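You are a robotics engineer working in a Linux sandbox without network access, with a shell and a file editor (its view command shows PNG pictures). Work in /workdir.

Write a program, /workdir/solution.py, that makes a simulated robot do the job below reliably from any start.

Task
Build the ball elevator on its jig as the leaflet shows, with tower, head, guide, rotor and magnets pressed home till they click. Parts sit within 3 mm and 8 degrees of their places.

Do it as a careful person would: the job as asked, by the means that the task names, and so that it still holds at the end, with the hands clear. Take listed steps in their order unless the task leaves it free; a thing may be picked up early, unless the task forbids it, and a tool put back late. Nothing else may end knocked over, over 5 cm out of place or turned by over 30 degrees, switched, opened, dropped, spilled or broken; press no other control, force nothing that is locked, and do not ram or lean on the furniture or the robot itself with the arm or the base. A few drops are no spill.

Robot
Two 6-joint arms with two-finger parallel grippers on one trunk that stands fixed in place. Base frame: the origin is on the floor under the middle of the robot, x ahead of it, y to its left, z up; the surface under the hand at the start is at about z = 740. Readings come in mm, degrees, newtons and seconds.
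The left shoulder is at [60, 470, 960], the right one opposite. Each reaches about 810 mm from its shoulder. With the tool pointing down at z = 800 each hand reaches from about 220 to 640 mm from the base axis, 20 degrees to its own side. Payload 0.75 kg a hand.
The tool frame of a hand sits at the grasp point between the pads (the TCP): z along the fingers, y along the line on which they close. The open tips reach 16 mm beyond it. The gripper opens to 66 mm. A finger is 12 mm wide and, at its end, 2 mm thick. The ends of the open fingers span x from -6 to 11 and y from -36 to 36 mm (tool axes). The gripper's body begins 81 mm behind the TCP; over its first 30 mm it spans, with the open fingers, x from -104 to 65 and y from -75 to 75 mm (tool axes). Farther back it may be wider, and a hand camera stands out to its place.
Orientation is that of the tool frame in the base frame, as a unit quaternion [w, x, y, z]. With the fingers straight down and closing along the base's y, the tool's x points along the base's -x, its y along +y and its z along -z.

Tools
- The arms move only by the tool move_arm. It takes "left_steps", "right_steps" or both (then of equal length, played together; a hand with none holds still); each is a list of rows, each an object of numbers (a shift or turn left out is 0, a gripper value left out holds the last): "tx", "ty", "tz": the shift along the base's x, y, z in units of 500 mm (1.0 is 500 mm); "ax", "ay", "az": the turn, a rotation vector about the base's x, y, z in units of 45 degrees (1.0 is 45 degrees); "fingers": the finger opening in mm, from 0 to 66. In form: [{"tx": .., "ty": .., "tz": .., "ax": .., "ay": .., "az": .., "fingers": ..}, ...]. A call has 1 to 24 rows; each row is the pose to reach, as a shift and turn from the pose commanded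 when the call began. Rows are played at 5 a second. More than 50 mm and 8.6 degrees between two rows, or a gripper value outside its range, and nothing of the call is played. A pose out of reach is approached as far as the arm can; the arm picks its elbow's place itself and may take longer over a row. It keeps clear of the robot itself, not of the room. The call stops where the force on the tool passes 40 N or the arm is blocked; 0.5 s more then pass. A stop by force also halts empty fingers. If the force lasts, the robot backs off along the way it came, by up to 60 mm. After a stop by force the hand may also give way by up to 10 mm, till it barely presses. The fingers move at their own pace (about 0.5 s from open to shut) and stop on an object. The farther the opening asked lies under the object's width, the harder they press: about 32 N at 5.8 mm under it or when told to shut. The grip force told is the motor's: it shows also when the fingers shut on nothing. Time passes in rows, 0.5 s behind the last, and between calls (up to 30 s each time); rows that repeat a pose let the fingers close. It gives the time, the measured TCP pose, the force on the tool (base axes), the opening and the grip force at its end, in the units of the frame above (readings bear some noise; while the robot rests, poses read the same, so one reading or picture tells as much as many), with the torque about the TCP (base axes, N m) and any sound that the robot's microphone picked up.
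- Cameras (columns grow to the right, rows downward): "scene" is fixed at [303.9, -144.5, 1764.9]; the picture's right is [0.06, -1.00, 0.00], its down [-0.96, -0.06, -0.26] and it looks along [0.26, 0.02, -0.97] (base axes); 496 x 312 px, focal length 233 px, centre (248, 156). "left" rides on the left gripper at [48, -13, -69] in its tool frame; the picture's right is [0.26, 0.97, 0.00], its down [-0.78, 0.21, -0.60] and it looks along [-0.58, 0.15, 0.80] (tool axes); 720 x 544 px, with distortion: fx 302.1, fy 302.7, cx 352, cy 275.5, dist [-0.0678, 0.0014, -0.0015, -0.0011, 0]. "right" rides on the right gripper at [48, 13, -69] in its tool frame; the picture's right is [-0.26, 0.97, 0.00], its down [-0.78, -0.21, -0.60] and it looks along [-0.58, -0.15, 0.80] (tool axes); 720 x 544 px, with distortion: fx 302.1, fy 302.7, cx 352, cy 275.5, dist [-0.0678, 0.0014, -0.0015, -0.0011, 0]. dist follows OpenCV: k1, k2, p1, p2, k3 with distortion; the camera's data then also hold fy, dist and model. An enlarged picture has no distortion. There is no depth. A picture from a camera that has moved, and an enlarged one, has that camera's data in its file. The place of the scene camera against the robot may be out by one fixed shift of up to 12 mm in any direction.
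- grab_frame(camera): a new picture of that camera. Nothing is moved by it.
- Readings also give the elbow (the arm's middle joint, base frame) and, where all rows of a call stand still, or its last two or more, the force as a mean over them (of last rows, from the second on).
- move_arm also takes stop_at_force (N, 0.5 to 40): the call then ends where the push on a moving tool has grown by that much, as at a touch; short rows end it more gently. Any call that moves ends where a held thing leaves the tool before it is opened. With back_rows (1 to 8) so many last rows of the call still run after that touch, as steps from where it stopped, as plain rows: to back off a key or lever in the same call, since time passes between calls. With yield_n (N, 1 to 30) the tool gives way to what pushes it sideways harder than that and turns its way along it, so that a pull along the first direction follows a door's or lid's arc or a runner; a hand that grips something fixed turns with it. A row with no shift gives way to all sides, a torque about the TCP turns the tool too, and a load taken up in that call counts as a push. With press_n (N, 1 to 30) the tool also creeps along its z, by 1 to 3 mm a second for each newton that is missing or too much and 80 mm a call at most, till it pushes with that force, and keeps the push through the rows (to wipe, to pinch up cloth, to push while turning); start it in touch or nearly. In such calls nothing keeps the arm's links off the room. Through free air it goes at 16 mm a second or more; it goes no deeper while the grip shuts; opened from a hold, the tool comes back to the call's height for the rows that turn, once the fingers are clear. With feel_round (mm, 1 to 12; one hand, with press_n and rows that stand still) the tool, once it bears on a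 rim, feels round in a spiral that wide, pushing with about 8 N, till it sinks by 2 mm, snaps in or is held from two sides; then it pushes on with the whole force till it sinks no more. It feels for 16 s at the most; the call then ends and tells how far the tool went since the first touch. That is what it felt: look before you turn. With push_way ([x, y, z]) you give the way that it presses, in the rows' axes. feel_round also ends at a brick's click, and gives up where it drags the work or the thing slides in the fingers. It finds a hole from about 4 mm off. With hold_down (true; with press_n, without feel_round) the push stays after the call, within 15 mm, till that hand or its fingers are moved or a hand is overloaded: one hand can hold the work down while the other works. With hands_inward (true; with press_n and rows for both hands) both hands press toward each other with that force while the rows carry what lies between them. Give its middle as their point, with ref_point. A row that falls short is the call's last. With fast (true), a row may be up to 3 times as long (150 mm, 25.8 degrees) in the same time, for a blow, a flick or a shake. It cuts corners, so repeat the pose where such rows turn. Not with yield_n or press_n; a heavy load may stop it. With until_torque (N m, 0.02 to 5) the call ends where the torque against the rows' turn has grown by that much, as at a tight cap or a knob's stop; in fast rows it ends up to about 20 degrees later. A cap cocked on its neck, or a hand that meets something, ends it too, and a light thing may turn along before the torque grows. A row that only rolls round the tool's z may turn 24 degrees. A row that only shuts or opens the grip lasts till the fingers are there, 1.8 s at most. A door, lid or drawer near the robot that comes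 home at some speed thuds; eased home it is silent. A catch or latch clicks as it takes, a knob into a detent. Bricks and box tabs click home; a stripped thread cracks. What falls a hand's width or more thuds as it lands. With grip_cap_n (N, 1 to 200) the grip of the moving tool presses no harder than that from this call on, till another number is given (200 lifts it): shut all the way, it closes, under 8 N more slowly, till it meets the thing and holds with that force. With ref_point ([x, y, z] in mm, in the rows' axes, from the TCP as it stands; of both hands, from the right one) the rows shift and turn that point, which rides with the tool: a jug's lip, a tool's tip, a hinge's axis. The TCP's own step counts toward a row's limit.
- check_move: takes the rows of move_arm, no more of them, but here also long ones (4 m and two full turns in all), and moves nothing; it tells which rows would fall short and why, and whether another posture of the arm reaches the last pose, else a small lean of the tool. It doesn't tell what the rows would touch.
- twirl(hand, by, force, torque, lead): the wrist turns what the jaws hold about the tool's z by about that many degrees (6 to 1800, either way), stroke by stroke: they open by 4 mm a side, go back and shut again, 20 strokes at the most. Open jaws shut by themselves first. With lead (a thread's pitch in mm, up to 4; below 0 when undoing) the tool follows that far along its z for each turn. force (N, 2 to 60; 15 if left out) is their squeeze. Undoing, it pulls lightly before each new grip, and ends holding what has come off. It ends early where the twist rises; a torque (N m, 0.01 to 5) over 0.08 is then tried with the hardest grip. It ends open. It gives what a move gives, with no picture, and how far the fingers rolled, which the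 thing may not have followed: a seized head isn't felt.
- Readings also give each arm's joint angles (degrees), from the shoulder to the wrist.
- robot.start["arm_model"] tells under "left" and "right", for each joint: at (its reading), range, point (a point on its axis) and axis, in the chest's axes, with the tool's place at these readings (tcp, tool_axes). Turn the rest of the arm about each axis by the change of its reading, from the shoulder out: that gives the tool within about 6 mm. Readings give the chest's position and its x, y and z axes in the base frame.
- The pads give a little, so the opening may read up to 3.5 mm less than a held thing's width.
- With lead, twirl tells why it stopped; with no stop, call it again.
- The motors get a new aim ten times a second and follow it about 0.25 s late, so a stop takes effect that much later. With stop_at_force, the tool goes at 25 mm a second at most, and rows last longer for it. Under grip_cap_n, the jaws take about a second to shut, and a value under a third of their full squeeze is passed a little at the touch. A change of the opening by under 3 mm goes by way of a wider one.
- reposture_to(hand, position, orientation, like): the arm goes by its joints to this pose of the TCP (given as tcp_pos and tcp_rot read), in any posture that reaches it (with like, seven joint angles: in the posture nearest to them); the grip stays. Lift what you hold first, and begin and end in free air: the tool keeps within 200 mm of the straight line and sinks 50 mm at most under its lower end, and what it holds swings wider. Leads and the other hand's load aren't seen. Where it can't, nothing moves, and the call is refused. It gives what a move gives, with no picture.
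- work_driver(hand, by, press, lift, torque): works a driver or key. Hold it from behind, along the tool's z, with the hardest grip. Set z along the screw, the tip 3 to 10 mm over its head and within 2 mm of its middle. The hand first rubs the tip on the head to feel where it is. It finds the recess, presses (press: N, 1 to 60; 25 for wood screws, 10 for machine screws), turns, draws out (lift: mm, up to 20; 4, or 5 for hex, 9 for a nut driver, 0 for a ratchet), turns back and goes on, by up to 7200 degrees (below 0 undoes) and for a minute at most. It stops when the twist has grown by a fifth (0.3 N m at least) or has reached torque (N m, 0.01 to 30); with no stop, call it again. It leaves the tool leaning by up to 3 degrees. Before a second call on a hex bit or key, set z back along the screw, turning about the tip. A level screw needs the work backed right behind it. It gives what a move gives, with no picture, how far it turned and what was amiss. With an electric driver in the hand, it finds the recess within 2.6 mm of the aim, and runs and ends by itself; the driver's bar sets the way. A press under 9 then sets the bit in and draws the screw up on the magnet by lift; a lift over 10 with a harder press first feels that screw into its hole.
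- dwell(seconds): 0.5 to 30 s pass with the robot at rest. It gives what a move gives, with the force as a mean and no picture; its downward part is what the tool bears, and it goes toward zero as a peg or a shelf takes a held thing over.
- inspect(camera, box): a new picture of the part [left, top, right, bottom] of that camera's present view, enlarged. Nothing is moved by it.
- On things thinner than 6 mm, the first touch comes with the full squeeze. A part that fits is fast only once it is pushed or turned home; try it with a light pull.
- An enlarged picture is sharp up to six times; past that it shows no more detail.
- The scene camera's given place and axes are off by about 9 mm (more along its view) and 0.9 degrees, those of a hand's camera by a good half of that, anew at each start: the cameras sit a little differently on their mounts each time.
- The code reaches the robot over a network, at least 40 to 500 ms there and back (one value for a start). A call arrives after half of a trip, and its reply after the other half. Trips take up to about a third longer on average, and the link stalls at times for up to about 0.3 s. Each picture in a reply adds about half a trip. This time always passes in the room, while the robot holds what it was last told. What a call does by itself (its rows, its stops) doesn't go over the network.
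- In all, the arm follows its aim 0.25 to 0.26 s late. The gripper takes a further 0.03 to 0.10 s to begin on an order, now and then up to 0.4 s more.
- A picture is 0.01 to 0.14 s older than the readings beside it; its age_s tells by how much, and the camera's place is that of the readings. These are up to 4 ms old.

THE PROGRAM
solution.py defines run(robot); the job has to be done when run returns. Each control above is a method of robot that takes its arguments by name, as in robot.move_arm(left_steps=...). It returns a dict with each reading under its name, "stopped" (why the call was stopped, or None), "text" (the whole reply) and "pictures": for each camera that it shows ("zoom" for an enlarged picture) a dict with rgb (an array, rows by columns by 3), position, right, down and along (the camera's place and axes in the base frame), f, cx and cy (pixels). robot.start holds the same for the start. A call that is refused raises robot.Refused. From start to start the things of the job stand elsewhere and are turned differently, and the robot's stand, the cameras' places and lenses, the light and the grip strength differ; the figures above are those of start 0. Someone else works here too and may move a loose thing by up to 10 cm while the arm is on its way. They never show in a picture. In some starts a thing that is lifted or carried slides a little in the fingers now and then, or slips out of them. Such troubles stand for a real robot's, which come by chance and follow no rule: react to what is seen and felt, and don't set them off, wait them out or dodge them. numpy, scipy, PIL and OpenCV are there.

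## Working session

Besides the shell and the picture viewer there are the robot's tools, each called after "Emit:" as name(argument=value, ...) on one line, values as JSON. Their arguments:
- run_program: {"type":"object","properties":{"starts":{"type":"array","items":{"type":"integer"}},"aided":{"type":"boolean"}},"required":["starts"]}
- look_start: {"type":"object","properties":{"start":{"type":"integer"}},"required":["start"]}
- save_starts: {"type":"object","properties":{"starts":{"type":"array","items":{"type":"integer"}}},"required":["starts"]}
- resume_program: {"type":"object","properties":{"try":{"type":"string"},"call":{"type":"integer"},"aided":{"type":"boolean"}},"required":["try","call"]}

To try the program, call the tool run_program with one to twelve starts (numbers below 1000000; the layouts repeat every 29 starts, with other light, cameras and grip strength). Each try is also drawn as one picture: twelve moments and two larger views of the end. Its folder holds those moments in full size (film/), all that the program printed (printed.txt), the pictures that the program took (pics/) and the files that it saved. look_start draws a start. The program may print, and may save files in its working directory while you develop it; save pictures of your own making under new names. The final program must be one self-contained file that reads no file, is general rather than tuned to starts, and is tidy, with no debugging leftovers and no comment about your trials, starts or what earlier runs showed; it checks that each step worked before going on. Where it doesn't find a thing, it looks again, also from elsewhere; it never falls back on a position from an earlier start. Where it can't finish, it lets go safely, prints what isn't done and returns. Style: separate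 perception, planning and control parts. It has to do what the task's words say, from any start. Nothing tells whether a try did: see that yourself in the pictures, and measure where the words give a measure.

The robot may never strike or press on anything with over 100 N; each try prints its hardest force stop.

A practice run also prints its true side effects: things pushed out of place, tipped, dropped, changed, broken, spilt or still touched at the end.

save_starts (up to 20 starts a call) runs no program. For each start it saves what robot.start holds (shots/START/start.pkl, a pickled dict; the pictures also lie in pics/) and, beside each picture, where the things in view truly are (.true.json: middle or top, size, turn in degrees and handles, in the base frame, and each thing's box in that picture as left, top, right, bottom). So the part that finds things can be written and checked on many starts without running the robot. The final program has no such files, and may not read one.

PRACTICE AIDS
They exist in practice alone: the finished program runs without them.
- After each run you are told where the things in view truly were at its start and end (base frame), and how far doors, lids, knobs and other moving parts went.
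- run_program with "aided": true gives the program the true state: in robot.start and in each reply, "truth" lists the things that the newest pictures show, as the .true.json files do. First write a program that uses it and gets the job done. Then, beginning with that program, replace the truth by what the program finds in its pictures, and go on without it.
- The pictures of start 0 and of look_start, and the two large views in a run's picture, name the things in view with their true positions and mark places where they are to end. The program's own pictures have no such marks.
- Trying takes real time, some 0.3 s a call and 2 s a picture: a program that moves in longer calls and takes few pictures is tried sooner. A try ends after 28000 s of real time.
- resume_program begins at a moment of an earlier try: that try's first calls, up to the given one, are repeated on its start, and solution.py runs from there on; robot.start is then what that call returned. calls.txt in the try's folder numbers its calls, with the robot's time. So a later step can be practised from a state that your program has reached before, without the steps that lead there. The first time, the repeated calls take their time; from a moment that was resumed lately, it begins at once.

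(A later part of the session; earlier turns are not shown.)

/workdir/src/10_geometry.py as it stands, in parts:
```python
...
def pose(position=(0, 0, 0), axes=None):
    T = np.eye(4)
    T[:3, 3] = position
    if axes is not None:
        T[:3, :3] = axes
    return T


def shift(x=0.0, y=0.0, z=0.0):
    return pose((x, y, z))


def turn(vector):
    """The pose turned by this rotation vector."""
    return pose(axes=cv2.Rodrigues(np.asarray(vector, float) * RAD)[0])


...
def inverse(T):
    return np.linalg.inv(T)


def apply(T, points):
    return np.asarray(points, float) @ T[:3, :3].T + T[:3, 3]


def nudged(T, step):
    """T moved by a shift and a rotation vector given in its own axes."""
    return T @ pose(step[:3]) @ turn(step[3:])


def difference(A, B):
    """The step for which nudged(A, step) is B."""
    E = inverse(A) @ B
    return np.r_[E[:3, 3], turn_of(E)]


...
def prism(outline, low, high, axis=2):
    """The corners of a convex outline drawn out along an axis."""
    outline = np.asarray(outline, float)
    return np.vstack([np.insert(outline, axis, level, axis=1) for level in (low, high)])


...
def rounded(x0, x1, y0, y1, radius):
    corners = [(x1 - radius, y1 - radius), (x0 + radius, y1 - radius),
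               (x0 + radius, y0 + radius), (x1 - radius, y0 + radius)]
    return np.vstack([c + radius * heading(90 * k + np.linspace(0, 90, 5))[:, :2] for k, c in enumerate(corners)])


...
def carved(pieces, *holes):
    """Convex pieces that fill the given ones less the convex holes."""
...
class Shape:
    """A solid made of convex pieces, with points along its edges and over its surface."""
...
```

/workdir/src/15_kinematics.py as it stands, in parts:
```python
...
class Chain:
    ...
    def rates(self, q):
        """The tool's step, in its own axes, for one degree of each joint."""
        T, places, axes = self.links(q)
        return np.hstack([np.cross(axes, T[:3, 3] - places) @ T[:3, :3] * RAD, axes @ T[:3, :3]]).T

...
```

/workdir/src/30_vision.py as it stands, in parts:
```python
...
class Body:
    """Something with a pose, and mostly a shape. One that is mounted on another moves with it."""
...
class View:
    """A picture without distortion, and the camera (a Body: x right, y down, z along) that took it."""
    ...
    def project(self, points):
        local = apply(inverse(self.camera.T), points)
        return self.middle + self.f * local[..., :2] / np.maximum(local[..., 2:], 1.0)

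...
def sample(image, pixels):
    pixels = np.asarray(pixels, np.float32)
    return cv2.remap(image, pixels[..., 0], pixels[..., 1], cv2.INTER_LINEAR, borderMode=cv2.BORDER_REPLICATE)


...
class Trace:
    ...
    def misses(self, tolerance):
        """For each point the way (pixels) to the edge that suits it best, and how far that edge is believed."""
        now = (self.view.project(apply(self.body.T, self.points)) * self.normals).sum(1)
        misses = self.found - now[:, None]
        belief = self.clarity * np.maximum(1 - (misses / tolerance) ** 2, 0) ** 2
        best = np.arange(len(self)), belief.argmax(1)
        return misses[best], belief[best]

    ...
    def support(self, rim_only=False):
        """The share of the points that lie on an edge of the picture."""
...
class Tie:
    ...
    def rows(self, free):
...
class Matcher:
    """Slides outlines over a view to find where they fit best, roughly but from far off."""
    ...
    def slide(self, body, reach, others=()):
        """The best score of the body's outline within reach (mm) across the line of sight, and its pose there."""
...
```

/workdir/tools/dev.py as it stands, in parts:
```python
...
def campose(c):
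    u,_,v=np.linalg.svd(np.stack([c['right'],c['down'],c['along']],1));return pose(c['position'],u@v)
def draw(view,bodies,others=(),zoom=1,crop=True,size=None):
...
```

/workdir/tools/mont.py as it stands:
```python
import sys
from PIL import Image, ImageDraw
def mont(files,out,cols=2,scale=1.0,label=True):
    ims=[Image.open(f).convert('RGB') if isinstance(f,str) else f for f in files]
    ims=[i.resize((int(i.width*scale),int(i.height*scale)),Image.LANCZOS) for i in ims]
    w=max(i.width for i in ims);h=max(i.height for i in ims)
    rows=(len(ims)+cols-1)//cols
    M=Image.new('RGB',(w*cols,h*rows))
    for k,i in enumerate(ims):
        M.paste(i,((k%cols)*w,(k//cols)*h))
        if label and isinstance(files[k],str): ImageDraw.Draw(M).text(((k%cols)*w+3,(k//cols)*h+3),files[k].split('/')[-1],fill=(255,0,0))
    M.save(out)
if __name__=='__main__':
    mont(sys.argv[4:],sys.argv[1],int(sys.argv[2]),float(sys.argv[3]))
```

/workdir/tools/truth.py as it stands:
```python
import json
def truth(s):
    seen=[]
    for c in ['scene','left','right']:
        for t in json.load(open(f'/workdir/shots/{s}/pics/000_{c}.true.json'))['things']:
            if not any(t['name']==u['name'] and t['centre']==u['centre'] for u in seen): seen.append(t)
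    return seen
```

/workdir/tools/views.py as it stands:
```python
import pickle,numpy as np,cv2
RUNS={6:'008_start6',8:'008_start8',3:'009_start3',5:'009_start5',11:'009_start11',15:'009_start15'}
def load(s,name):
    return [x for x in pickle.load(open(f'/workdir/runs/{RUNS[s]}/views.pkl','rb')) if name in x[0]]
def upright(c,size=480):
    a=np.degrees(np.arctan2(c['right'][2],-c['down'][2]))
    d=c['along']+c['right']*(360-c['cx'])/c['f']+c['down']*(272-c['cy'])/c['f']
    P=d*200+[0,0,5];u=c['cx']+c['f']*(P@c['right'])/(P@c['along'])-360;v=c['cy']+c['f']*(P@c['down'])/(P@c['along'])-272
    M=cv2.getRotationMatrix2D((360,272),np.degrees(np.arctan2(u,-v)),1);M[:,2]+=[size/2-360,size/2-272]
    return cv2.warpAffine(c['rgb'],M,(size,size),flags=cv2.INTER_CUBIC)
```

View /workdir/tmp/a.png

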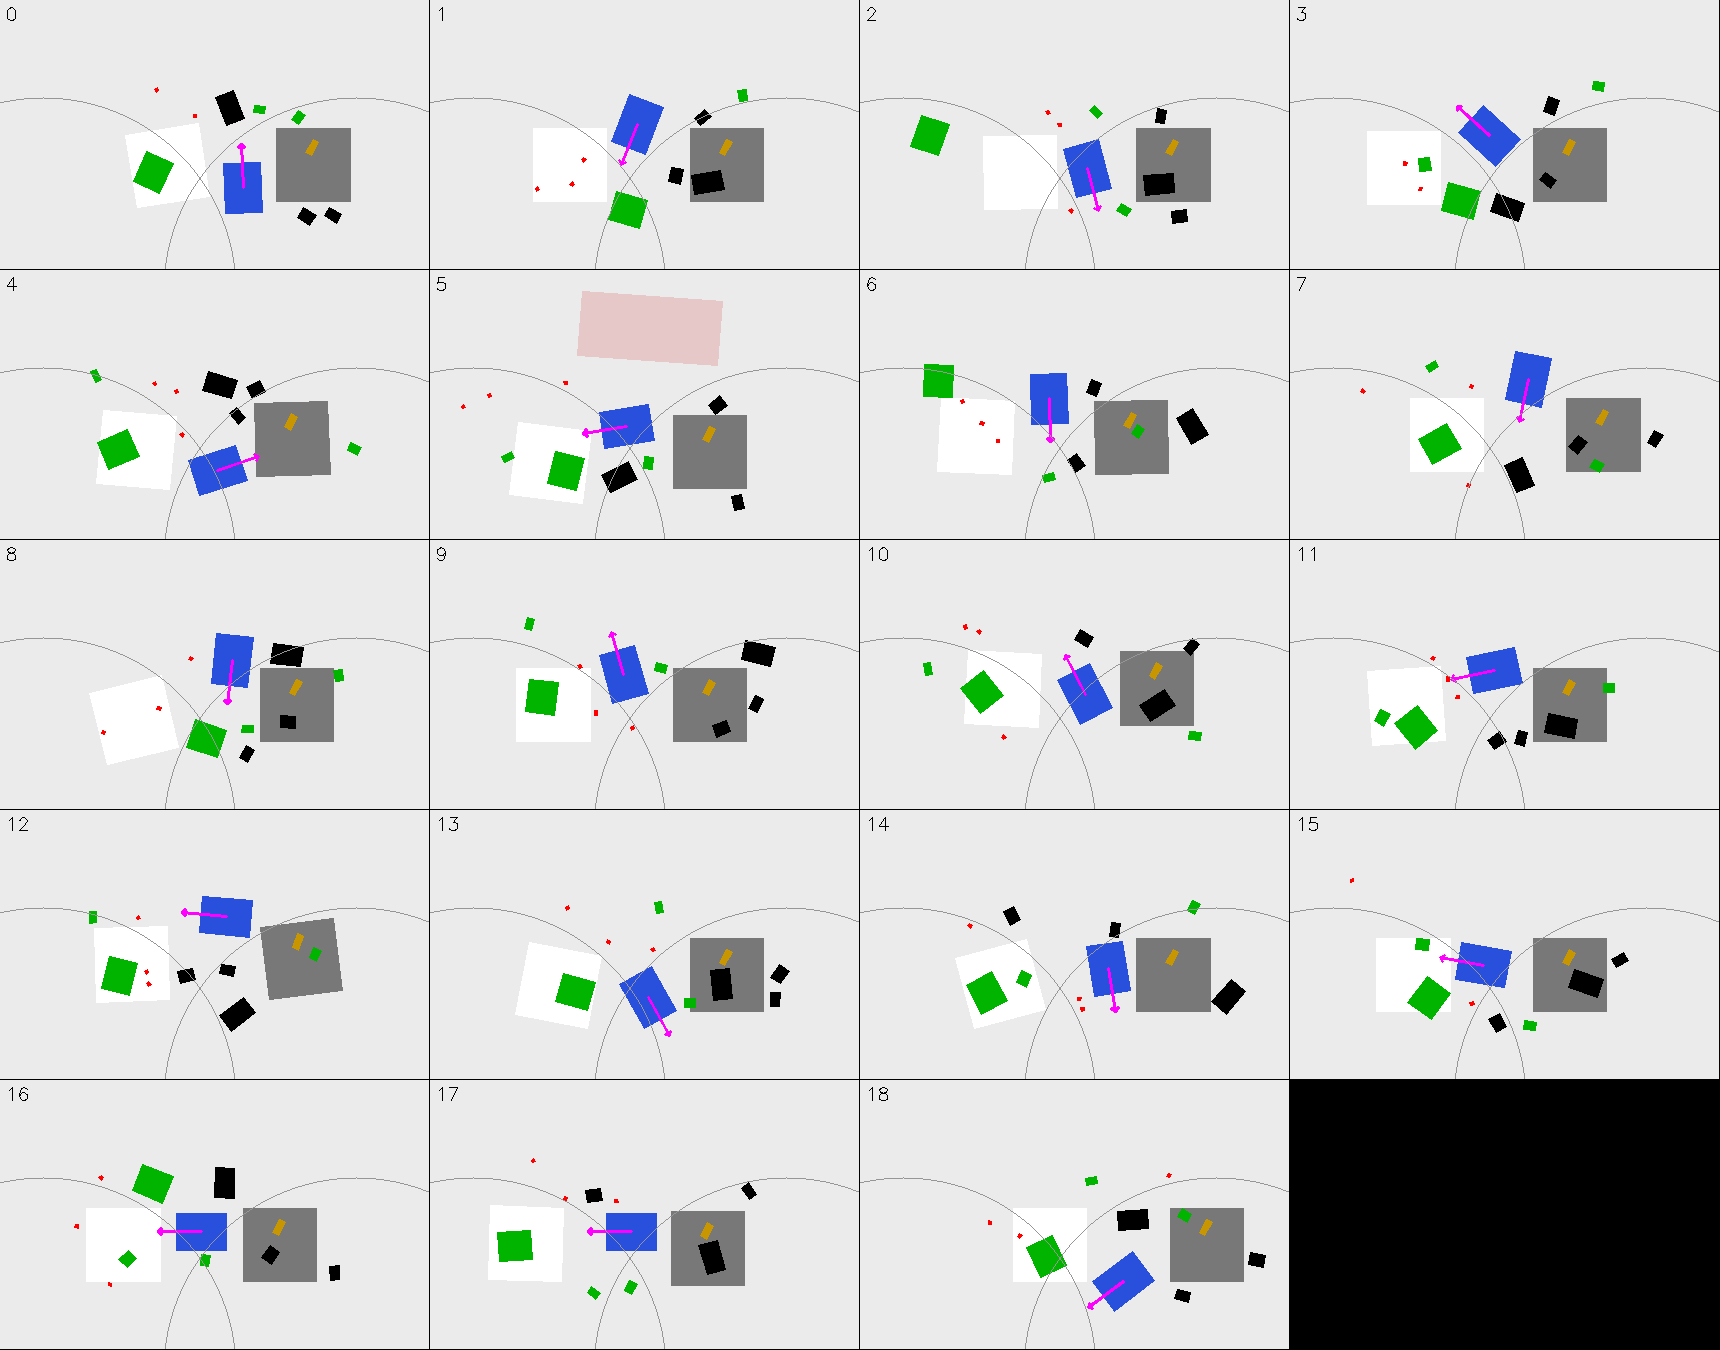

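```bash
cd /workdir && export OMP_NUM_THREADS=1 OPENBLAS_NUM_THREADS=1 && cat >> tools/dev.py <<'E'

def toolpose(r,h): q=list(r[h+'_tcp_rot']);return pose(r[h+'_tcp_pos'],Rotation.from_quat(q[1:]+q[:1]).as_matrix())
def undist(c):
    K=np.array([[c['f'],0,c['cx']-.5],[0,c['fy'],c['cy']-.5],[0,0,1]]);K2=K.copy();K2[1,1]=c['f']
    return {**c,'rgb':cv2.undistort(c['rgb'],K,np.array(c['dist']),None,K2)}
E
cat > tools/finger.py <<'E'
exec(open('/workdir/tools/dev.py').read())
p=dict(a0=-2.5,a1=8.5,b0=-20,b1=15,i0=-1,i1=2,o0=1,o1=20,zt=16)
def corners(p,w): 
    c=np.vstack([box(p['a0'],p['a1'],p['i0'],p['o0'],p['zt'],p['zt']),box(p['b0'],p['b1'],p['i1'],p['o1'],-30,-30)])+[0,w/2,0]
    return [c,c*[1,-1,1]]
def mk(p,w):
    S=Shape(corners(p,w),'black',0.7);e=S.edges;k=e[0][:,2]>-18;S.edges=tuple(a[k] for a in e);return S
G=[]
def group(items,h):
    r,c=items[0];M=inverse(toolpose(r,h))@campose(c);cam=Body(M);tie=Tie(cam,(3,.4));P=[]
    for r,c in items:
        w=r[h+'_gripper_width'];P.append((View(undist(c),cam),Body(np.eye(4),mk(p,w)),w))
    best=None
    for d in itertools.product((-3,3),repeat=3):
        cam.local=nudged(M,np.r_[d,0,0,0]);t=fit([P[0][:2]],[cam],[tie],[6,4,3,2,1])[0][0];s=t.support(True)
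        if best is None or s>best[0]: best=s,cam.local
    cam.local=best[1];G.append((cam,tie,P,M,h))
for s in range(19):
    r=pickle.load(open(f'shots/{s}/start.pkl','rb'))
    for h in HANDS: group([(r,r['pictures'][h])],h)
own=[(r,c) for k,r,c in pickle.load(open('runs/007_start0/grip.pkl','rb')) if k=='own']
print([r['left_gripper_width'] for r,c in own]);group(own,'left')
keys=list(p)
for reach in(3,2,2,1.5,1,1,.7,.7,.5,.5):
    K=len(keys);H=np.eye(K)*.3;g=np.zeros(K);sup=[];cache={}
    for cam,tie,P,M,h in G:
        for v,b,w in P: b.shape=cache.setdefault(w,None) or mk(p,w);cache[w]=b.shape
        trs=fit([x[:2] for x in P],[cam],[tie],[reach,reach])[0];sup.append(trs[0].support(True))
        if sup[-1]<.3: continue
        HH=np.zeros((K+6,K+6));gg=np.zeros(K+6);J,m=tie.rows([cam]);HH[K:,K:]+=J.T@J;gg[K:]+=J.T@m
        for tr,(v,b,w) in zip(trs,P):
            m,wt=tr.misses(max(2,.7*reach*tr.scale));J=tr.rates(b);Q=tr.points;f=(16-Q[:,2])/46;sy=np.sign(Q[:,1])
            hi=Q[:,0]>(1-f)*(p['a0']+p['a1'])/2+f*(p['b0']+p['b1'])/2;ou=np.abs(Q[:,1])-w/2>(1-f)*(p['i0']+p['o0'])/2+f*(p['i1']+p['o1'])/2
            Jp=np.stack([J[:,0]*~hi*(1-f),J[:,0]*hi*(1-f),J[:,0]*~hi*f,J[:,0]*hi*f,J[:,1]*sy*~ou*(1-f),J[:,1]*sy*~ou*f,J[:,1]*sy*ou*(1-f),J[:,1]*sy*ou*f,J[:,2]*(1-f)],1)
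            A=np.hstack([Jp,-tr.rates(cam)]);W=A.T*(wt*tr.rim*.3);HH+=W@A;gg+=W@m
        X_=HH[:K,K:]@np.linalg.inv(HH[K:,K:]);H+=HH[:K,:K]-X_@HH[K:,:K];g+=gg[:K]-X_@gg[K:]
    for k,d in zip(keys,np.linalg.solve(H,g)): p[k]+=d
    print({k:round(float(v),2) for k,v in p.items()})
print(np.array(sup),np.sqrt(np.diag(np.linalg.inv(H))))
for h in HANDS:
    E=np.array([difference(g[3],g[0].local) for g in G if g[4]==h]);print(h,E.mean(0),E.std(0),np.abs(E).max(0))
P=G[-1][2]
mont([draw(x[0],[x[1]],crop=False) for x in (G[2][2][0],G[5][2][0],P[2],P[-1])],'tmp/a.png',2,1)
E
time python3 tools/finger.py
```

```text
[65.9, 20.3, 0.0]
{'a0': -2.27, 'a1': 7.44, 'b0': -18.0, 'b1': 17.0, 'i0': -0.57, 'i1': 3.74, 'o0': 1.55, 'o1': 20.12, 'zt': 15.06}
{'a0': -2.51, 'a1': 7.34, 'b0': -18.35, 'b1': 17.0, 'i0': -0.34, 'i1': 3.94, 'o0': 1.33, 'o1': 20.2, 'zt': 15.67}
{'a0': -2.61, 'a1': 7.29, 'b0': -18.58, 'b1': 16.98, 'i0': -0.28, 'i1': 4.05, 'o0': 1.28, 'o1': 20.26, 'zt': 15.86}
{'a0': -2.6, 'a1': 7.29, 'b0': -18.44, 'b1': 16.94, 'i0': -0.31, 'i1': 3.96, 'o0': 1.26, 'o1': 20.27, 'zt': 15.81}
{'a0': -2.54, 'a1': 7.32, 'b0': -18.23, 'b1': 16.96, 'i0': -0.36, 'i1': 3.84, 'o0': 1.25, 'o1': 20.17, 'zt': 15.69}
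{'a0': -2.49, 'a1': 7.35, 'b0': -18.14, 'b1': 16.98, 'i0': -0.38, 'i1': 3.79, 'o0': 1.24, 'o1': 20.13, 'zt': 15.62}
{'a0': -2.46, 'a1': 7.37, 'b0': -18.05, 'b1': 17.0, 'i0': -0.4, 'i1': 3.75, 'o0': 1.23, 'o1': 20.06, 'zt': 15.56}
{'a0': -2.43, 'a1': 7.39, 'b0': -18.01, 'b1': 17.01, 'i0': -0.41, 'i1': 3.73, 'o0': 1.23, 'o1': 20.04, 'zt': 15.53}
{'a0': -2.42, 'a1': 7.4, 'b0': -18.0, 'b1': 17.01, 'i0': -0.42, 'i1': 3.73, 'o0': 1.22, 'o1': 20.04, 'zt': 15.52}
{'a0': -2.42, 'a1': 7.4, 'b0': -18.0, 'b1': 17.01, 'i0': -0.42, 'i1': 3.72, 'o0': 1.22, 'o1': 20.04, 'zt': 15.51}
[1.   0.99 1.   0.91 1.   1.   0.98 0.99 1.   0.97 1.   0.98 1.   0.99 1.   1.   0.99 1.   1.   0.98 0.95 0.95 0.98 1.   0.98 1.   1.   0.98 1.   0.99 1.   0.94 0.99 0.94 0.97 0.99 1.   0.98 0.99] [0.45 0.44 0.51 0.46 0.09 0.15 0.15 0.42 0.52]
left [ 1.07 -0.78  0.71 -0.    0.15 -0.14] [3.24 3.35 7.92 0.36 0.23 0.29] [ 6.66  7.4  17.5   0.86  0.68  0.73]
right [ 0.57  0.81 -0.71 -0.04  0.14  0.14] [3.62 2.59 4.63 0.3  0.25 0.34] [ 7.75  4.96 10.9   0.7   0.63  0.78]
real	0m10.946s
user	0m10.468s
sys	0m0.564s
```

View /workdir/tmp/a.png

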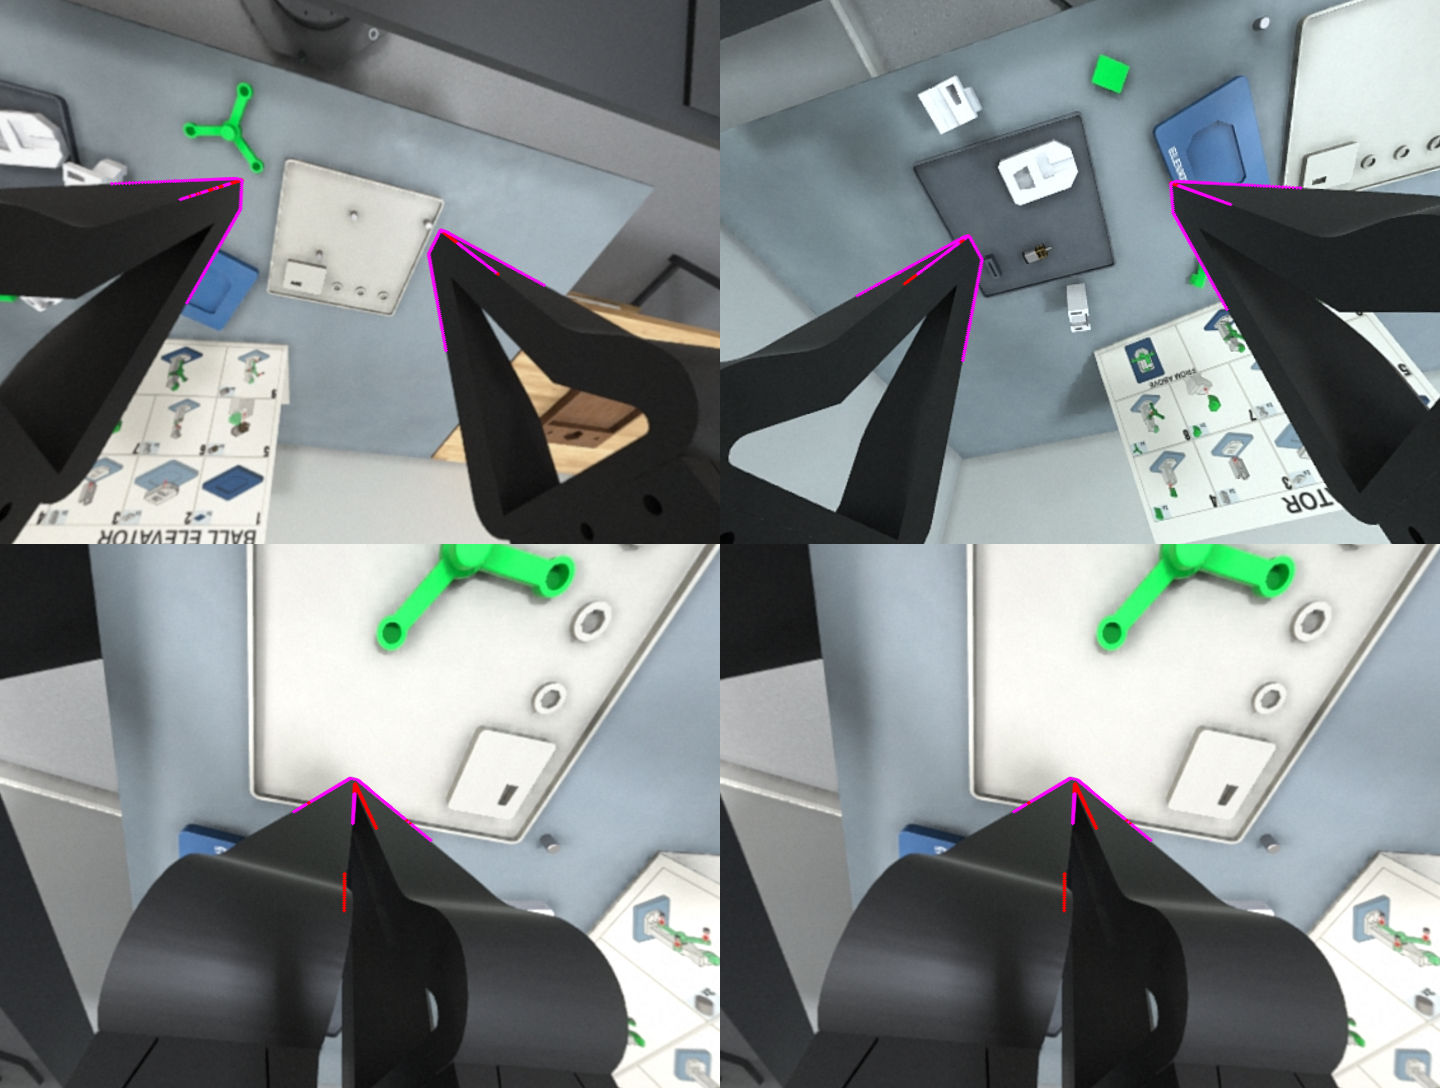

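```bash
cd /workdir && export OMP_NUM_THREADS=1 OPENBLAS_NUM_THREADS=1 && cat > tools/bulk.py <<'E'
exec(open('/workdir/tools/dev.py').read())
o=pickle.load(open('runs/007_start0/grip.pkl','rb'));print([k for k,r,c in o])
wedge=np.vstack([box(-2.4,7.4,-.4,1.2,15.5,15.5),box(-18,17,3.7,20,-30,-30)])
def both(ps,w): return [(p+[0,w/2,0])*[1,s,1] for p in ps for s in(1,-1)]
S=Shape(both([wedge],66),'black',.7);e=S.edges;k=e[0][:,2]>-22;S.edges=tuple(a[k] for a in e)
back=np.vstack([box(-16,15,3,18,-24,-24),box(-24,27,4,26,-42,-50),box(-21,20,5,26,-58,-58)])
base=box(-21,17,0,24,-81,-56)
B=[box(-31,14,-52,52,-98,-72),box(-32,20,-34,34,-135,-95),apply(shift(-82.5,0,-104.6)@turn(Y*25),box(-21,21,-21,21,-23,0)),np.vstack([box(-34,-30,-16,16,-135,-100),box(-100,-75,-16,16,-138,-122)]),
   ]
ims=[]
for i in range(0,21,3):
    (k0,r0,c0),(k1,r,c1),(k2,r2,c2)=o[i:i+3] if o[i+1][0]!='body' and o[i+2][0]!='body' else (None,)*3 if 0 else [o[i]]*3
F=[(r,c) for k,r,c in o if k not in('own','body')];Bo=[(r,c) for k,r,c in o if k=='body'];print(len(F),len(Bo))
for (r,c),(rb,cb) in zip(F,Bo):
    cam=Body(campose(c));v=View(c,cam);b=Body(toolpose(r,'left'),S);tie=Tie(b,(20,4))
    b.local=Matcher(v,'plain',4).slide(b,50)[1];s=fit([(v,b)],[b],[tie],[8,6,4,3,2,1,1])[0][0].support(True);print(round(s,2),difference(toolpose(r,'left'),b.T))
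    if s<.6: continue
    vb=View(cb,cam);img=cv2.resize((255*(vb.rgb/255)**.6).astype(np.uint8),None,fx=2,fy=2,interpolation=cv2.INTER_CUBIC)
    M=pose([47.86,-12.71,-69.85])@turn([-31.16,-24.0,72.45])
    for j,P in enumerate(both([wedge,back,base],66)+B+[apply(M,box(-12,12,-12,12,-28,-8))]):
        cv2.polylines(img,[cv2.convexHull(np.int32(vb.project(apply(b.T,P))*2))],True,[(255,0,0),(0,255,0),(255,255,0),(0,255,255)][j%4],1,cv2.LINE_AA)
    u,w=vb.project(apply(b.T,[0,0,-70]))*2
    ims.append(Image.fromarray(img).crop((int(u-270),int(w-260),int(u+270),int(w+300))))
mont(ims[:6],'tmp/a.png',3,1)
ims=[]
for n,s,idx in(('rotor parts tray',5,(0,3,5)),('elevator parts tray',5,(0,3,5)),('foot',6,(0,4,6))):
    L=load(s,n);ims+=[Image.fromarray(upright(L[min(i,len(L)-1)][4],540)) for i in idx]
mont(ims,'tmp/b.png',3,1)
E
python3 tools/bulk.py
```

```text
['body', 'tips', 'body', 'tips', 'body', 'tips', 'body', 'tips', 'body', 'tips', 'body', 'tips', 'body', 'tips', 'own', 'body', 'tips', 'body', 'tips', 'body', 'tips', 'own', 'tips', 'own']
11 10
0.57 [-3.42 -5.71 -9.59  5.64  1.11  1.73]
0.74 [ 0.35 -6.13 10.29 -0.11  0.68 -6.06]
0.93 [ 6.38 -4.38 11.31  0.03  5.17 -4.47]
0.4 [ 5.61 -9.88 -9.09  0.62  1.56 -0.56]
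0.13 [  1.68  22.04 -27.76 -10.6   -6.66   4.75]
0.73 [ 1.82  5.91  9.94  0.09  3.66 -6.19]
0.91 [-1.23  5.    9.96 -0.54 -2.16 -5.36]
0.67 [ -2.53  29.11  14.08   4.1  -14.52   3.74]
0.68 [ 6.33 24.92  5.17 -8.24 -0.75 -2.26]
0.61 [  2.34 -30.25  13.03  -2.26  13.2    5.11]
```

View /workdir/tmp/a.png

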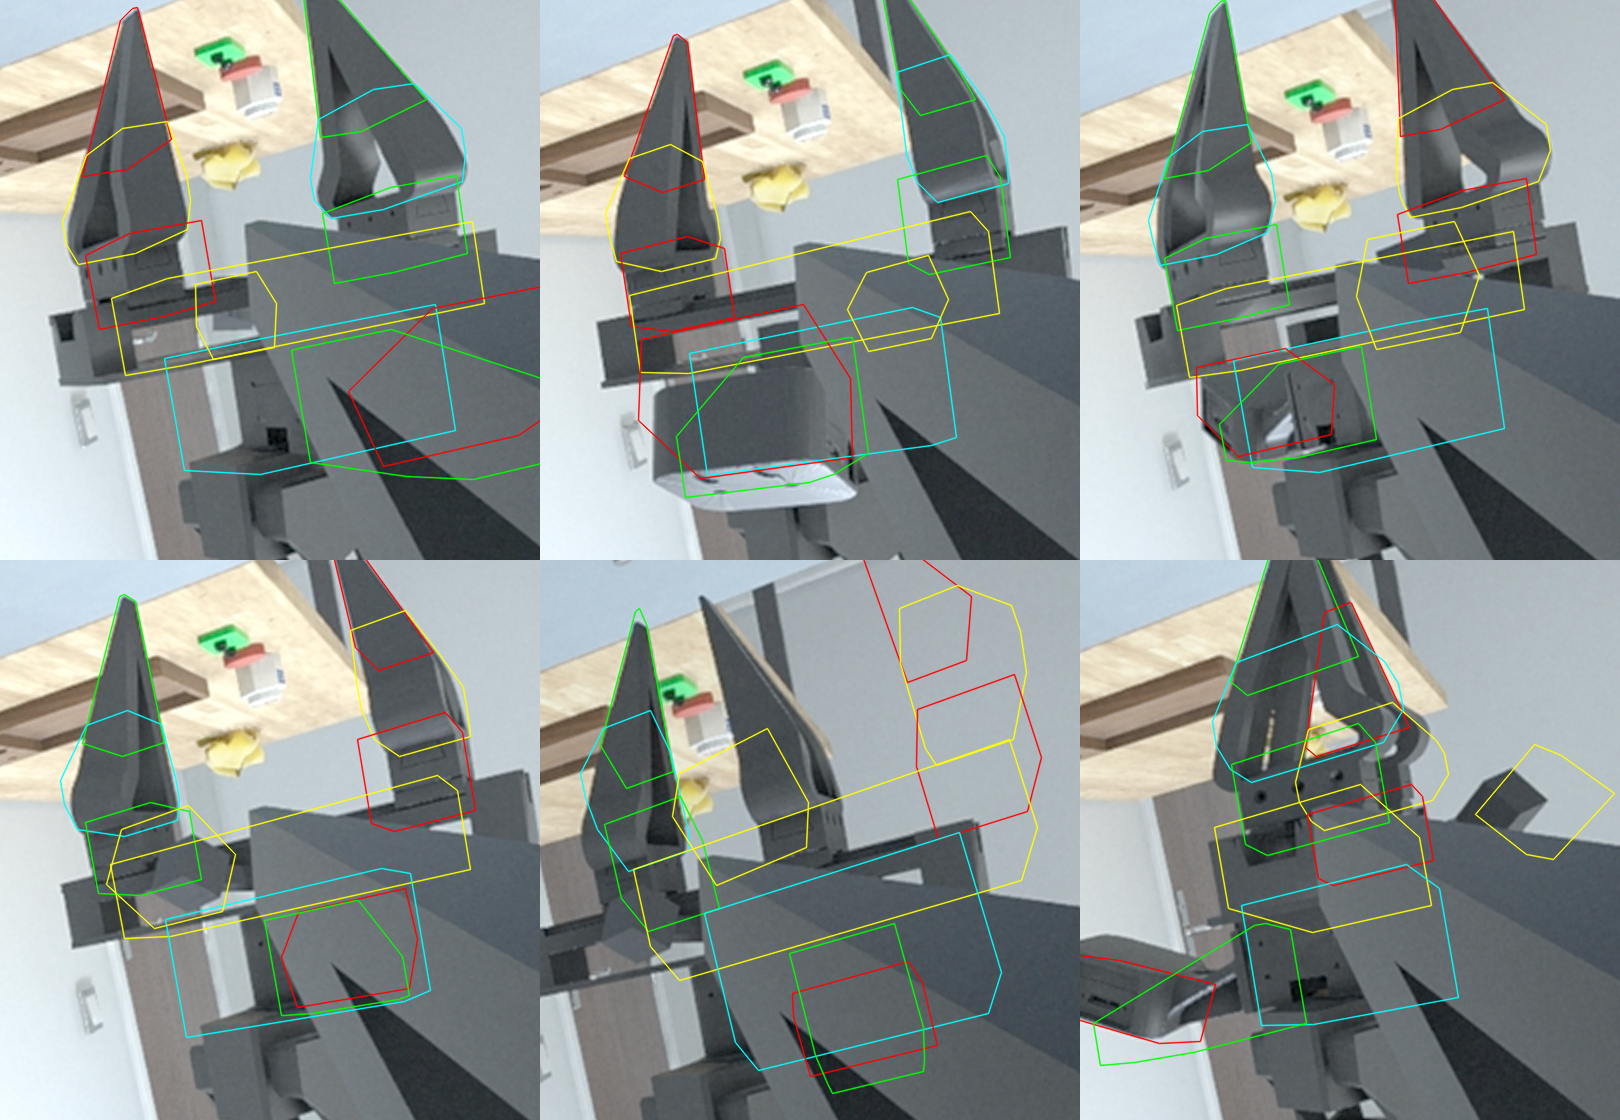

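View /workdir/tmp/b.png

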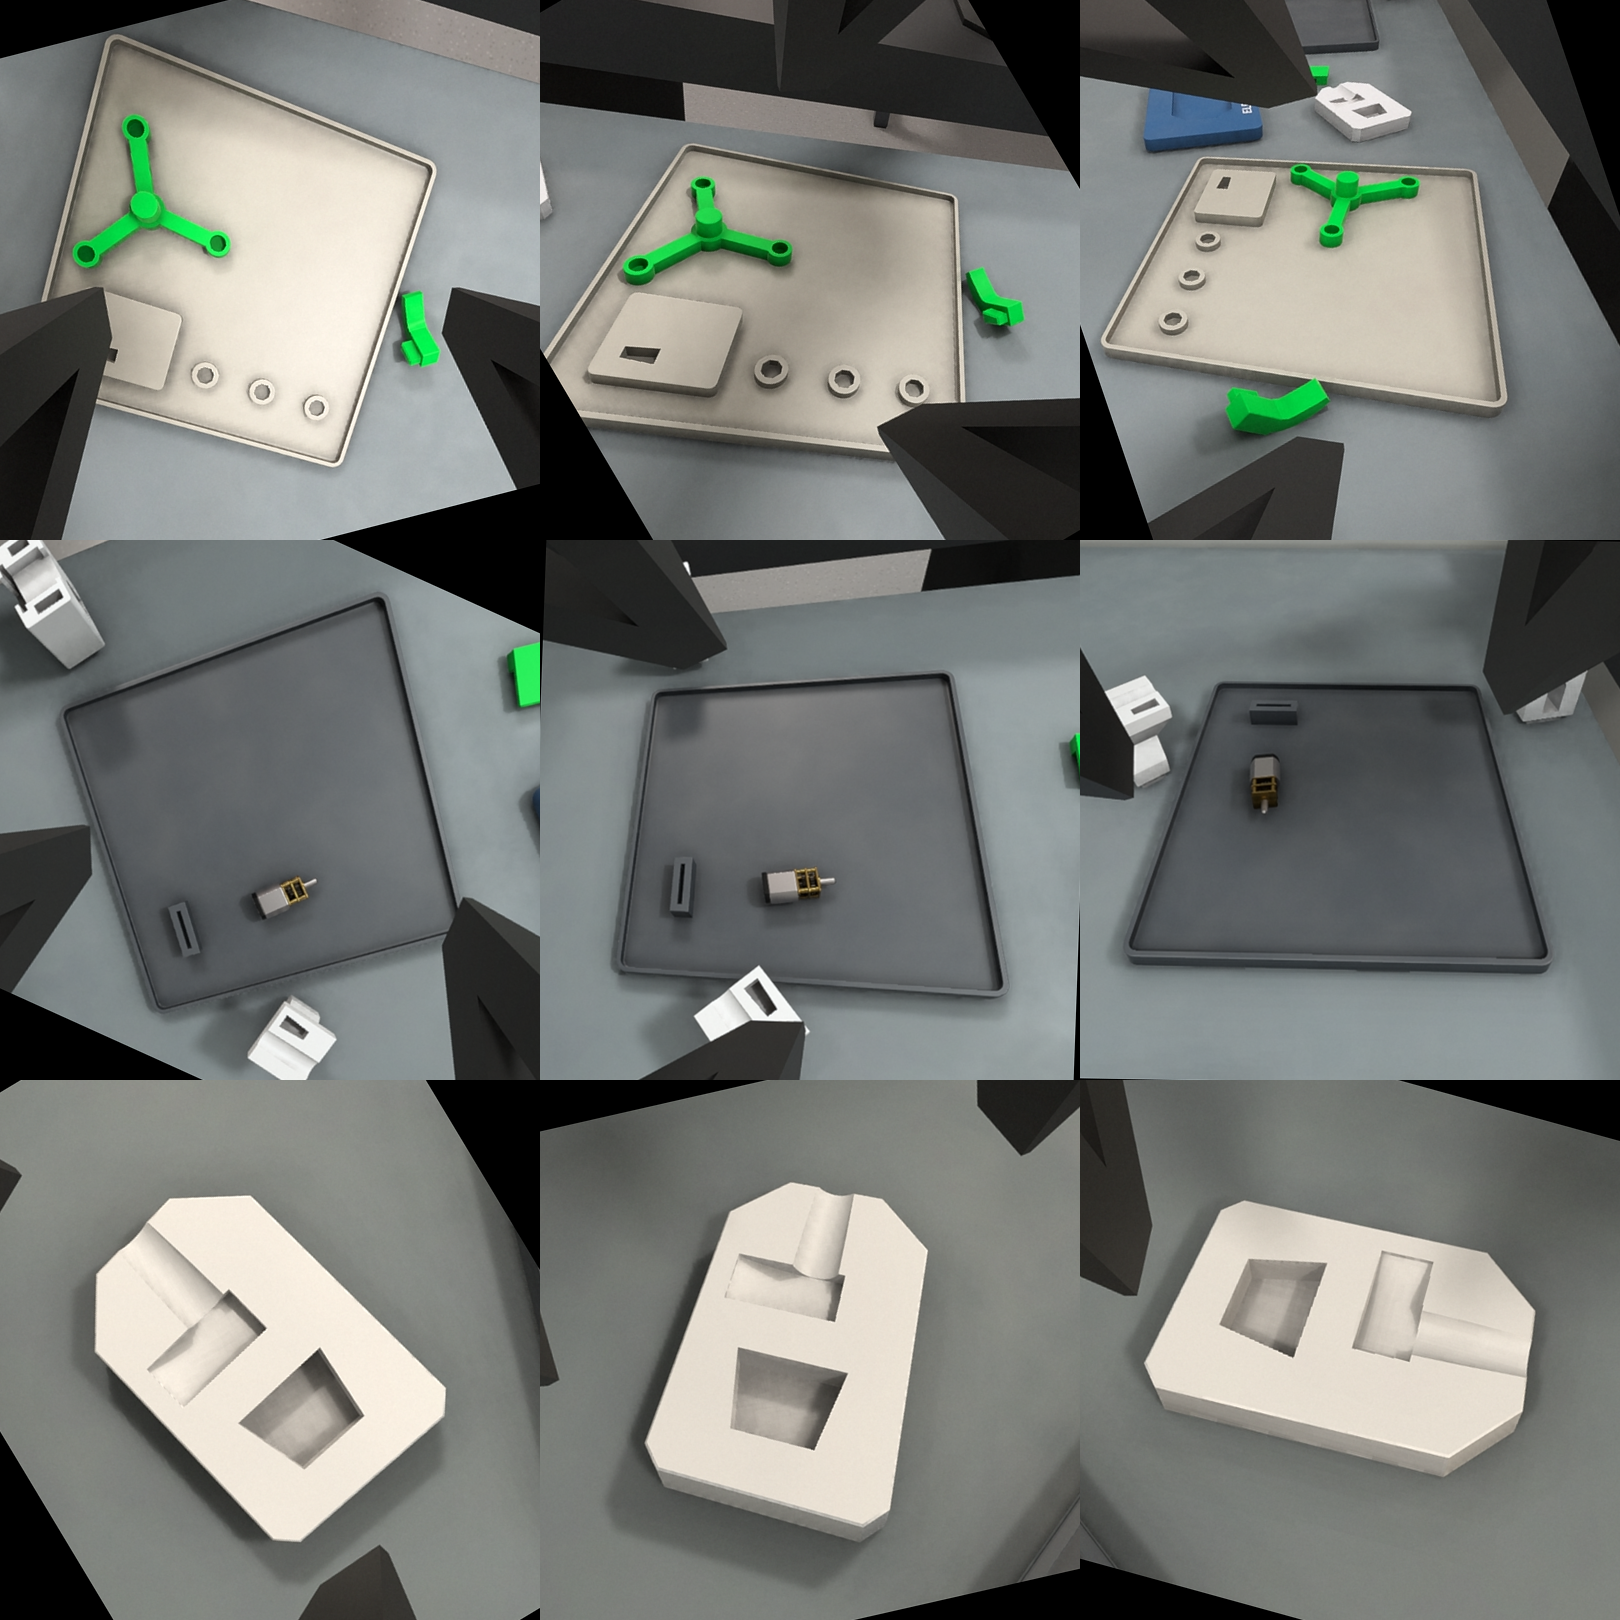

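```bash
cd /workdir && export OMP_NUM_THREADS=1 OPENBLAS_NUM_THREADS=1 && cat > tools/bulk.py <<'E'
exec(open('/workdir/tools/dev.py').read())
o=pickle.load(open('runs/007_start0/grip.pkl','rb'))
wedge=np.vstack([box(-2.4,7.4,-.4,1.2,15.5,15.5),box(-18,17,3.7,20,-30,-30)])
def both(ps,w): return [(p+[0,w/2,0])*[1,s,1] for p in ps for s in(1,-1)]
B=[box(-20,16,-75,75,-104,-80),box(-26,24,-26,26,-160,-100),box(-118,-66,-23,23,-146,-108)]
Bo=[(r,c) for k,r,c in o if k=='body'];ims=[]
T=toolpose(Bo[6][0],'left');C=nudged(T,np.array([-1.23,5,9.96,-.54,-2.16,-5.36]))@inverse(T)
M=pose([47.86,-12.71,-69.85])@turn([-31.16,-24.0,72.45])
for r,c in [Bo[i] for i in(2,3,4,5)]:
    vb=View(c,Body(campose(c)));img=cv2.resize((255*(vb.rgb/255)**.6).astype(np.uint8),None,fx=1.5,fy=1.5,interpolation=cv2.INTER_CUBIC);T=C@toolpose(r,'left')
    for j,P in enumerate(both([wedge],66)+B+[apply(M,box(-8,8,-8,8,-24,-6)),box(-30,30,-32,32,-225,-160)]):
        cv2.polylines(img,[cv2.convexHull(np.int32(vb.project(apply(T,P))*1.5))],True,[(255,0,0),(0,255,0),(255,255,0),(0,255,255)][j%4],1,cv2.LINE_AA)
    u,w=vb.project(apply(T,[0,0,-70]))*1.5
    ims.append(Image.fromarray(img).crop((int(u-240),int(w-190),int(u+160),int(w+340))))
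mont(ims,'tmp/a.png',4,1)
# rectified top views
def rect(v,T,x0,x1,y0,y1,z,k):
    gx,gy=np.meshgrid(np.arange(x0,x1,1/k),np.arange(y1,y0,-1/k));im=sample(v.rgb,v.project(apply(T,np.stack([gx,gy,gx*0+z],-1))));return im
ims=[]
for n,i in(('rotor parts tray',1),('elevator parts tray',0)):
    L=load(5,n);t=L[0][2];S=Shape(carved([prism(rounded(-110,110,-110,110,6),0,10)],prism(rounded(-107,107,-107,107,3),4,20)),'plain',4)
    best=None
    for x in L[:6]:
        v=View(x[4],Body(campose(x[4])));b=Body(pose(t['centre'][:2]+[740])@turn(Z*t['yaw']),S);m=Matcher(v,'plain',4)
        b.local=max((m.slide(Body(b.T@turn(Z*a),S),50) for a in range(-8,9,2)),key=lambda z:z[0])[1]
        s=fit([(v,b)],[b],[Tie(b,(30,5))],[16,12,8,6,4,3,2,1])[0][0].support();print(n,t['yaw'],round(s,2))
        if best is None or s>best[0]: best=s,v,b
    im=rect(best[1],best[2].T,-120,120,-120,120,12 if i else 19,2.5)
    for g in range(-100,101,20):
        c=int((g+120)*2.5);im[c,::4]=(255,0,0);im[::4,c]=(255,0,0)
    ims.append(Image.fromarray(im))
L=load(6,'foot');P=[p for p in pickle.load(open('tmp/poses_foot.pkl','rb')) if p[0]==6]
s,h,t,r,C,B_,sup=P[0];x=[x for x in L if x[3]['t']==r['t']][0]
im=rect(View(x[4],Body(C)),B_,-50,10,-30,30,14,10);im[::50,::4]=(255,0,0);im[::4,::50]=(255,0,0);ims.append(Image.fromarray(im))
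mont(ims,'tmp/b.png',3,1)
E
python3 tools/bulk.py; cat tools/measure.py | head -60
```

```text
rotor parts tray -97.0 0.79
rotor parts tray -97.0 0.79
rotor parts tray -97.0 0.72
rotor parts tray -97.0 0.8
rotor parts tray -97.0 0.71
rotor parts tray -97.0 0.94
elevator parts tray -90.0 0.77
elevator parts tray -90.0 0.65
elevator parts tray -90.0 0.6
elevator parts tray -90.0 0.74
elevator parts tray -90.0 0.69
elevator parts tray -90.0 0.81
exec(open('/workdir/tools/dev.py').read());exec(open('/workdir/tools/models.py').read())
SETS=dict(jig=[(15,'jig'),(3,'jig')],foot=[(6,'foot')],tower=[(8,'tower'),(3,'tower')],head=[(8,'head'),(6,'head')],cover=[(6,'cover')],guide=[(5,'guide'),(6,'guide'),(8,'guide'),(11,'guide')],motor=[(15,'gear'),(3,'gear')],rotor=[(15,'three'),(3,'three')],magnet=[(6,'magnet')])
def build(n,p=None): return globals()['m_'+n](p or P[n])
def init(n):
    S=build(n);out=[]
    for s,key in SETS[n]:
        o=load(s,key);t=o[0][2];vs=[View(x[4],Body(campose(x[4]))) for x in o]
        if n=='guide': Rs=[pose(axes=R) for R in Rotation.random(5000,random_state=0).as_matrix() if abs(angle_between(R[:,2],Z)-t['tilt'])<5]
        elif n=='cover': Rs=[turn(Z*a)@turn(Y*90) for a in range(0,360,5)]
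        elif n in('motor','rotor'): Rs=[turn(Z*a) for a in range(0,360 if n=='motor' else 120,4)]
        else: Rs=[turn(Z*t['yaw'])]
        Ts=[pose(t['centre'])@R@pose(-S.centre*([0,0,1] if n=='rotor' else 1)) for R in Rs]
        ms=[Matcher(v,S.colour,4) for v in vs]
        T=max(Ts,key=lambda T:sum(m.slide(Body(T,S),35)[0] for m in ms[:7:2])) if len(Ts)>1 else Ts[0]
        for x,v,m in zip(o,vs,ms):
            sc,T2=m.slide(Body(T,S),35);b=Body(T2,S)
            tr,_=fit([(v,b)],[b],[Tie(b,(8,3))],[4,3,2,1.5,1])
            out.append([s,x,v,b,tr[0].support()]);v.forget()
    return out
def bundle(n,data,reaches,prior=1.0,fixed=()):
    keys=[k for k in P[n] if k[0]!='_' and k not in fixed];p0=dict(P[n])
    for reach in reaches:
        S=build(n);pts=S.edges[0];D=[]
        for k in keys:
            S2=build(n,{**P[n],k:P[n][k]+0.02});q,w=S2.edges[:2]
            _,j=cKDTree(q).query(pts,4);d=q[j]-pts[:,None];d-=w[j]*(d*w[j]).sum(-1,keepdims=True)
            cost=norm(d,axis=-1)+(1-np.abs((w[j]*S.edges[1][:,None]).sum(-1)))*5;d=d[np.arange(len(d)),cost.argmin(1)]
            d[cost.min(1)>0.08]=0;D.append(d/0.02)
        D=np.array(D);tree=cKDTree(pts);K=len(keys);H=np.eye(K)/prior**2;g=np.array([p0[k]-P[n][k] for k in keys])/prior**2
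        for e in data:
            s,x,v,b,_=e;b.shape=S;tie=Tie(b,(8,3))
            tr=fit([(v,b)],[b],[tie],[reach],most=1000)[0][0];e[4]=tr.support();v.forget()
            if e[4]<0.65: continue
            m,w=tr.misses(max(2,.7*reach*tr.scale));J=tr.rates(b);Jp=np.einsum('knj,nj->nk',D[:,tree.query(tr.points)[1]],J[:,:3])
            A=np.hstack([Jp,J]);W=A.T*(w*tr.trust*0.3);HH=W@A;gg=W@m;HH[K:,K:]+=np.eye(6)*.02
            X_=HH[:K,K:]@np.linalg.inv(HH[K:,K:]);H+=HH[:K,:K]-X_@HH[K:,:K];g+=gg[:K]-X_@gg[K:]
        for k,d in zip(keys,np.linalg.solve(H,g)): P[n][k]=round(float(P[n][k]+d),3)
    sd=np.sqrt(np.diag(np.linalg.inv(H)))
    print(n,' '.join(f"{k}={P[n][k]:.2f}"+('?' if s>.15 else '') for k,s in zip(keys,sd)));print('  support',np.array([e[4] for e in data]))
    S=build(n)
    for e in data: e[3].shape=S
def save(n,data):
    f='/workdir/tools/params.json';Q=json.load(open(f)) if os.path.exists(f) else {}
    Q[n]=P[n];json.dump(Q,open(f,'w'))
    pickle.dump([(e[0],e[1][1],e[1][2],e[1][3],e[2].camera.T,e[3].T,e[4]) for e in data],open(f'/workdir/tmp/poses_{n}.pkl','wb'))
if __name__=='__main__':
    for n in sys.argv[1:]:
        t0=time.time();d=init(n);bundle(n,d,[1.5,1,.8,.6,.5,.4]);save(n,d)
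        good=[e for e in d if e[4]>.65];good=good[::max(1,len(good)//6)][:6]
        mont([draw(e[2],[e[3]],zoom=1.5,size=520) for e in good],f'/workdir/tmp/m_{n}.png',3,1);print('  time',time.time()-t0)
```

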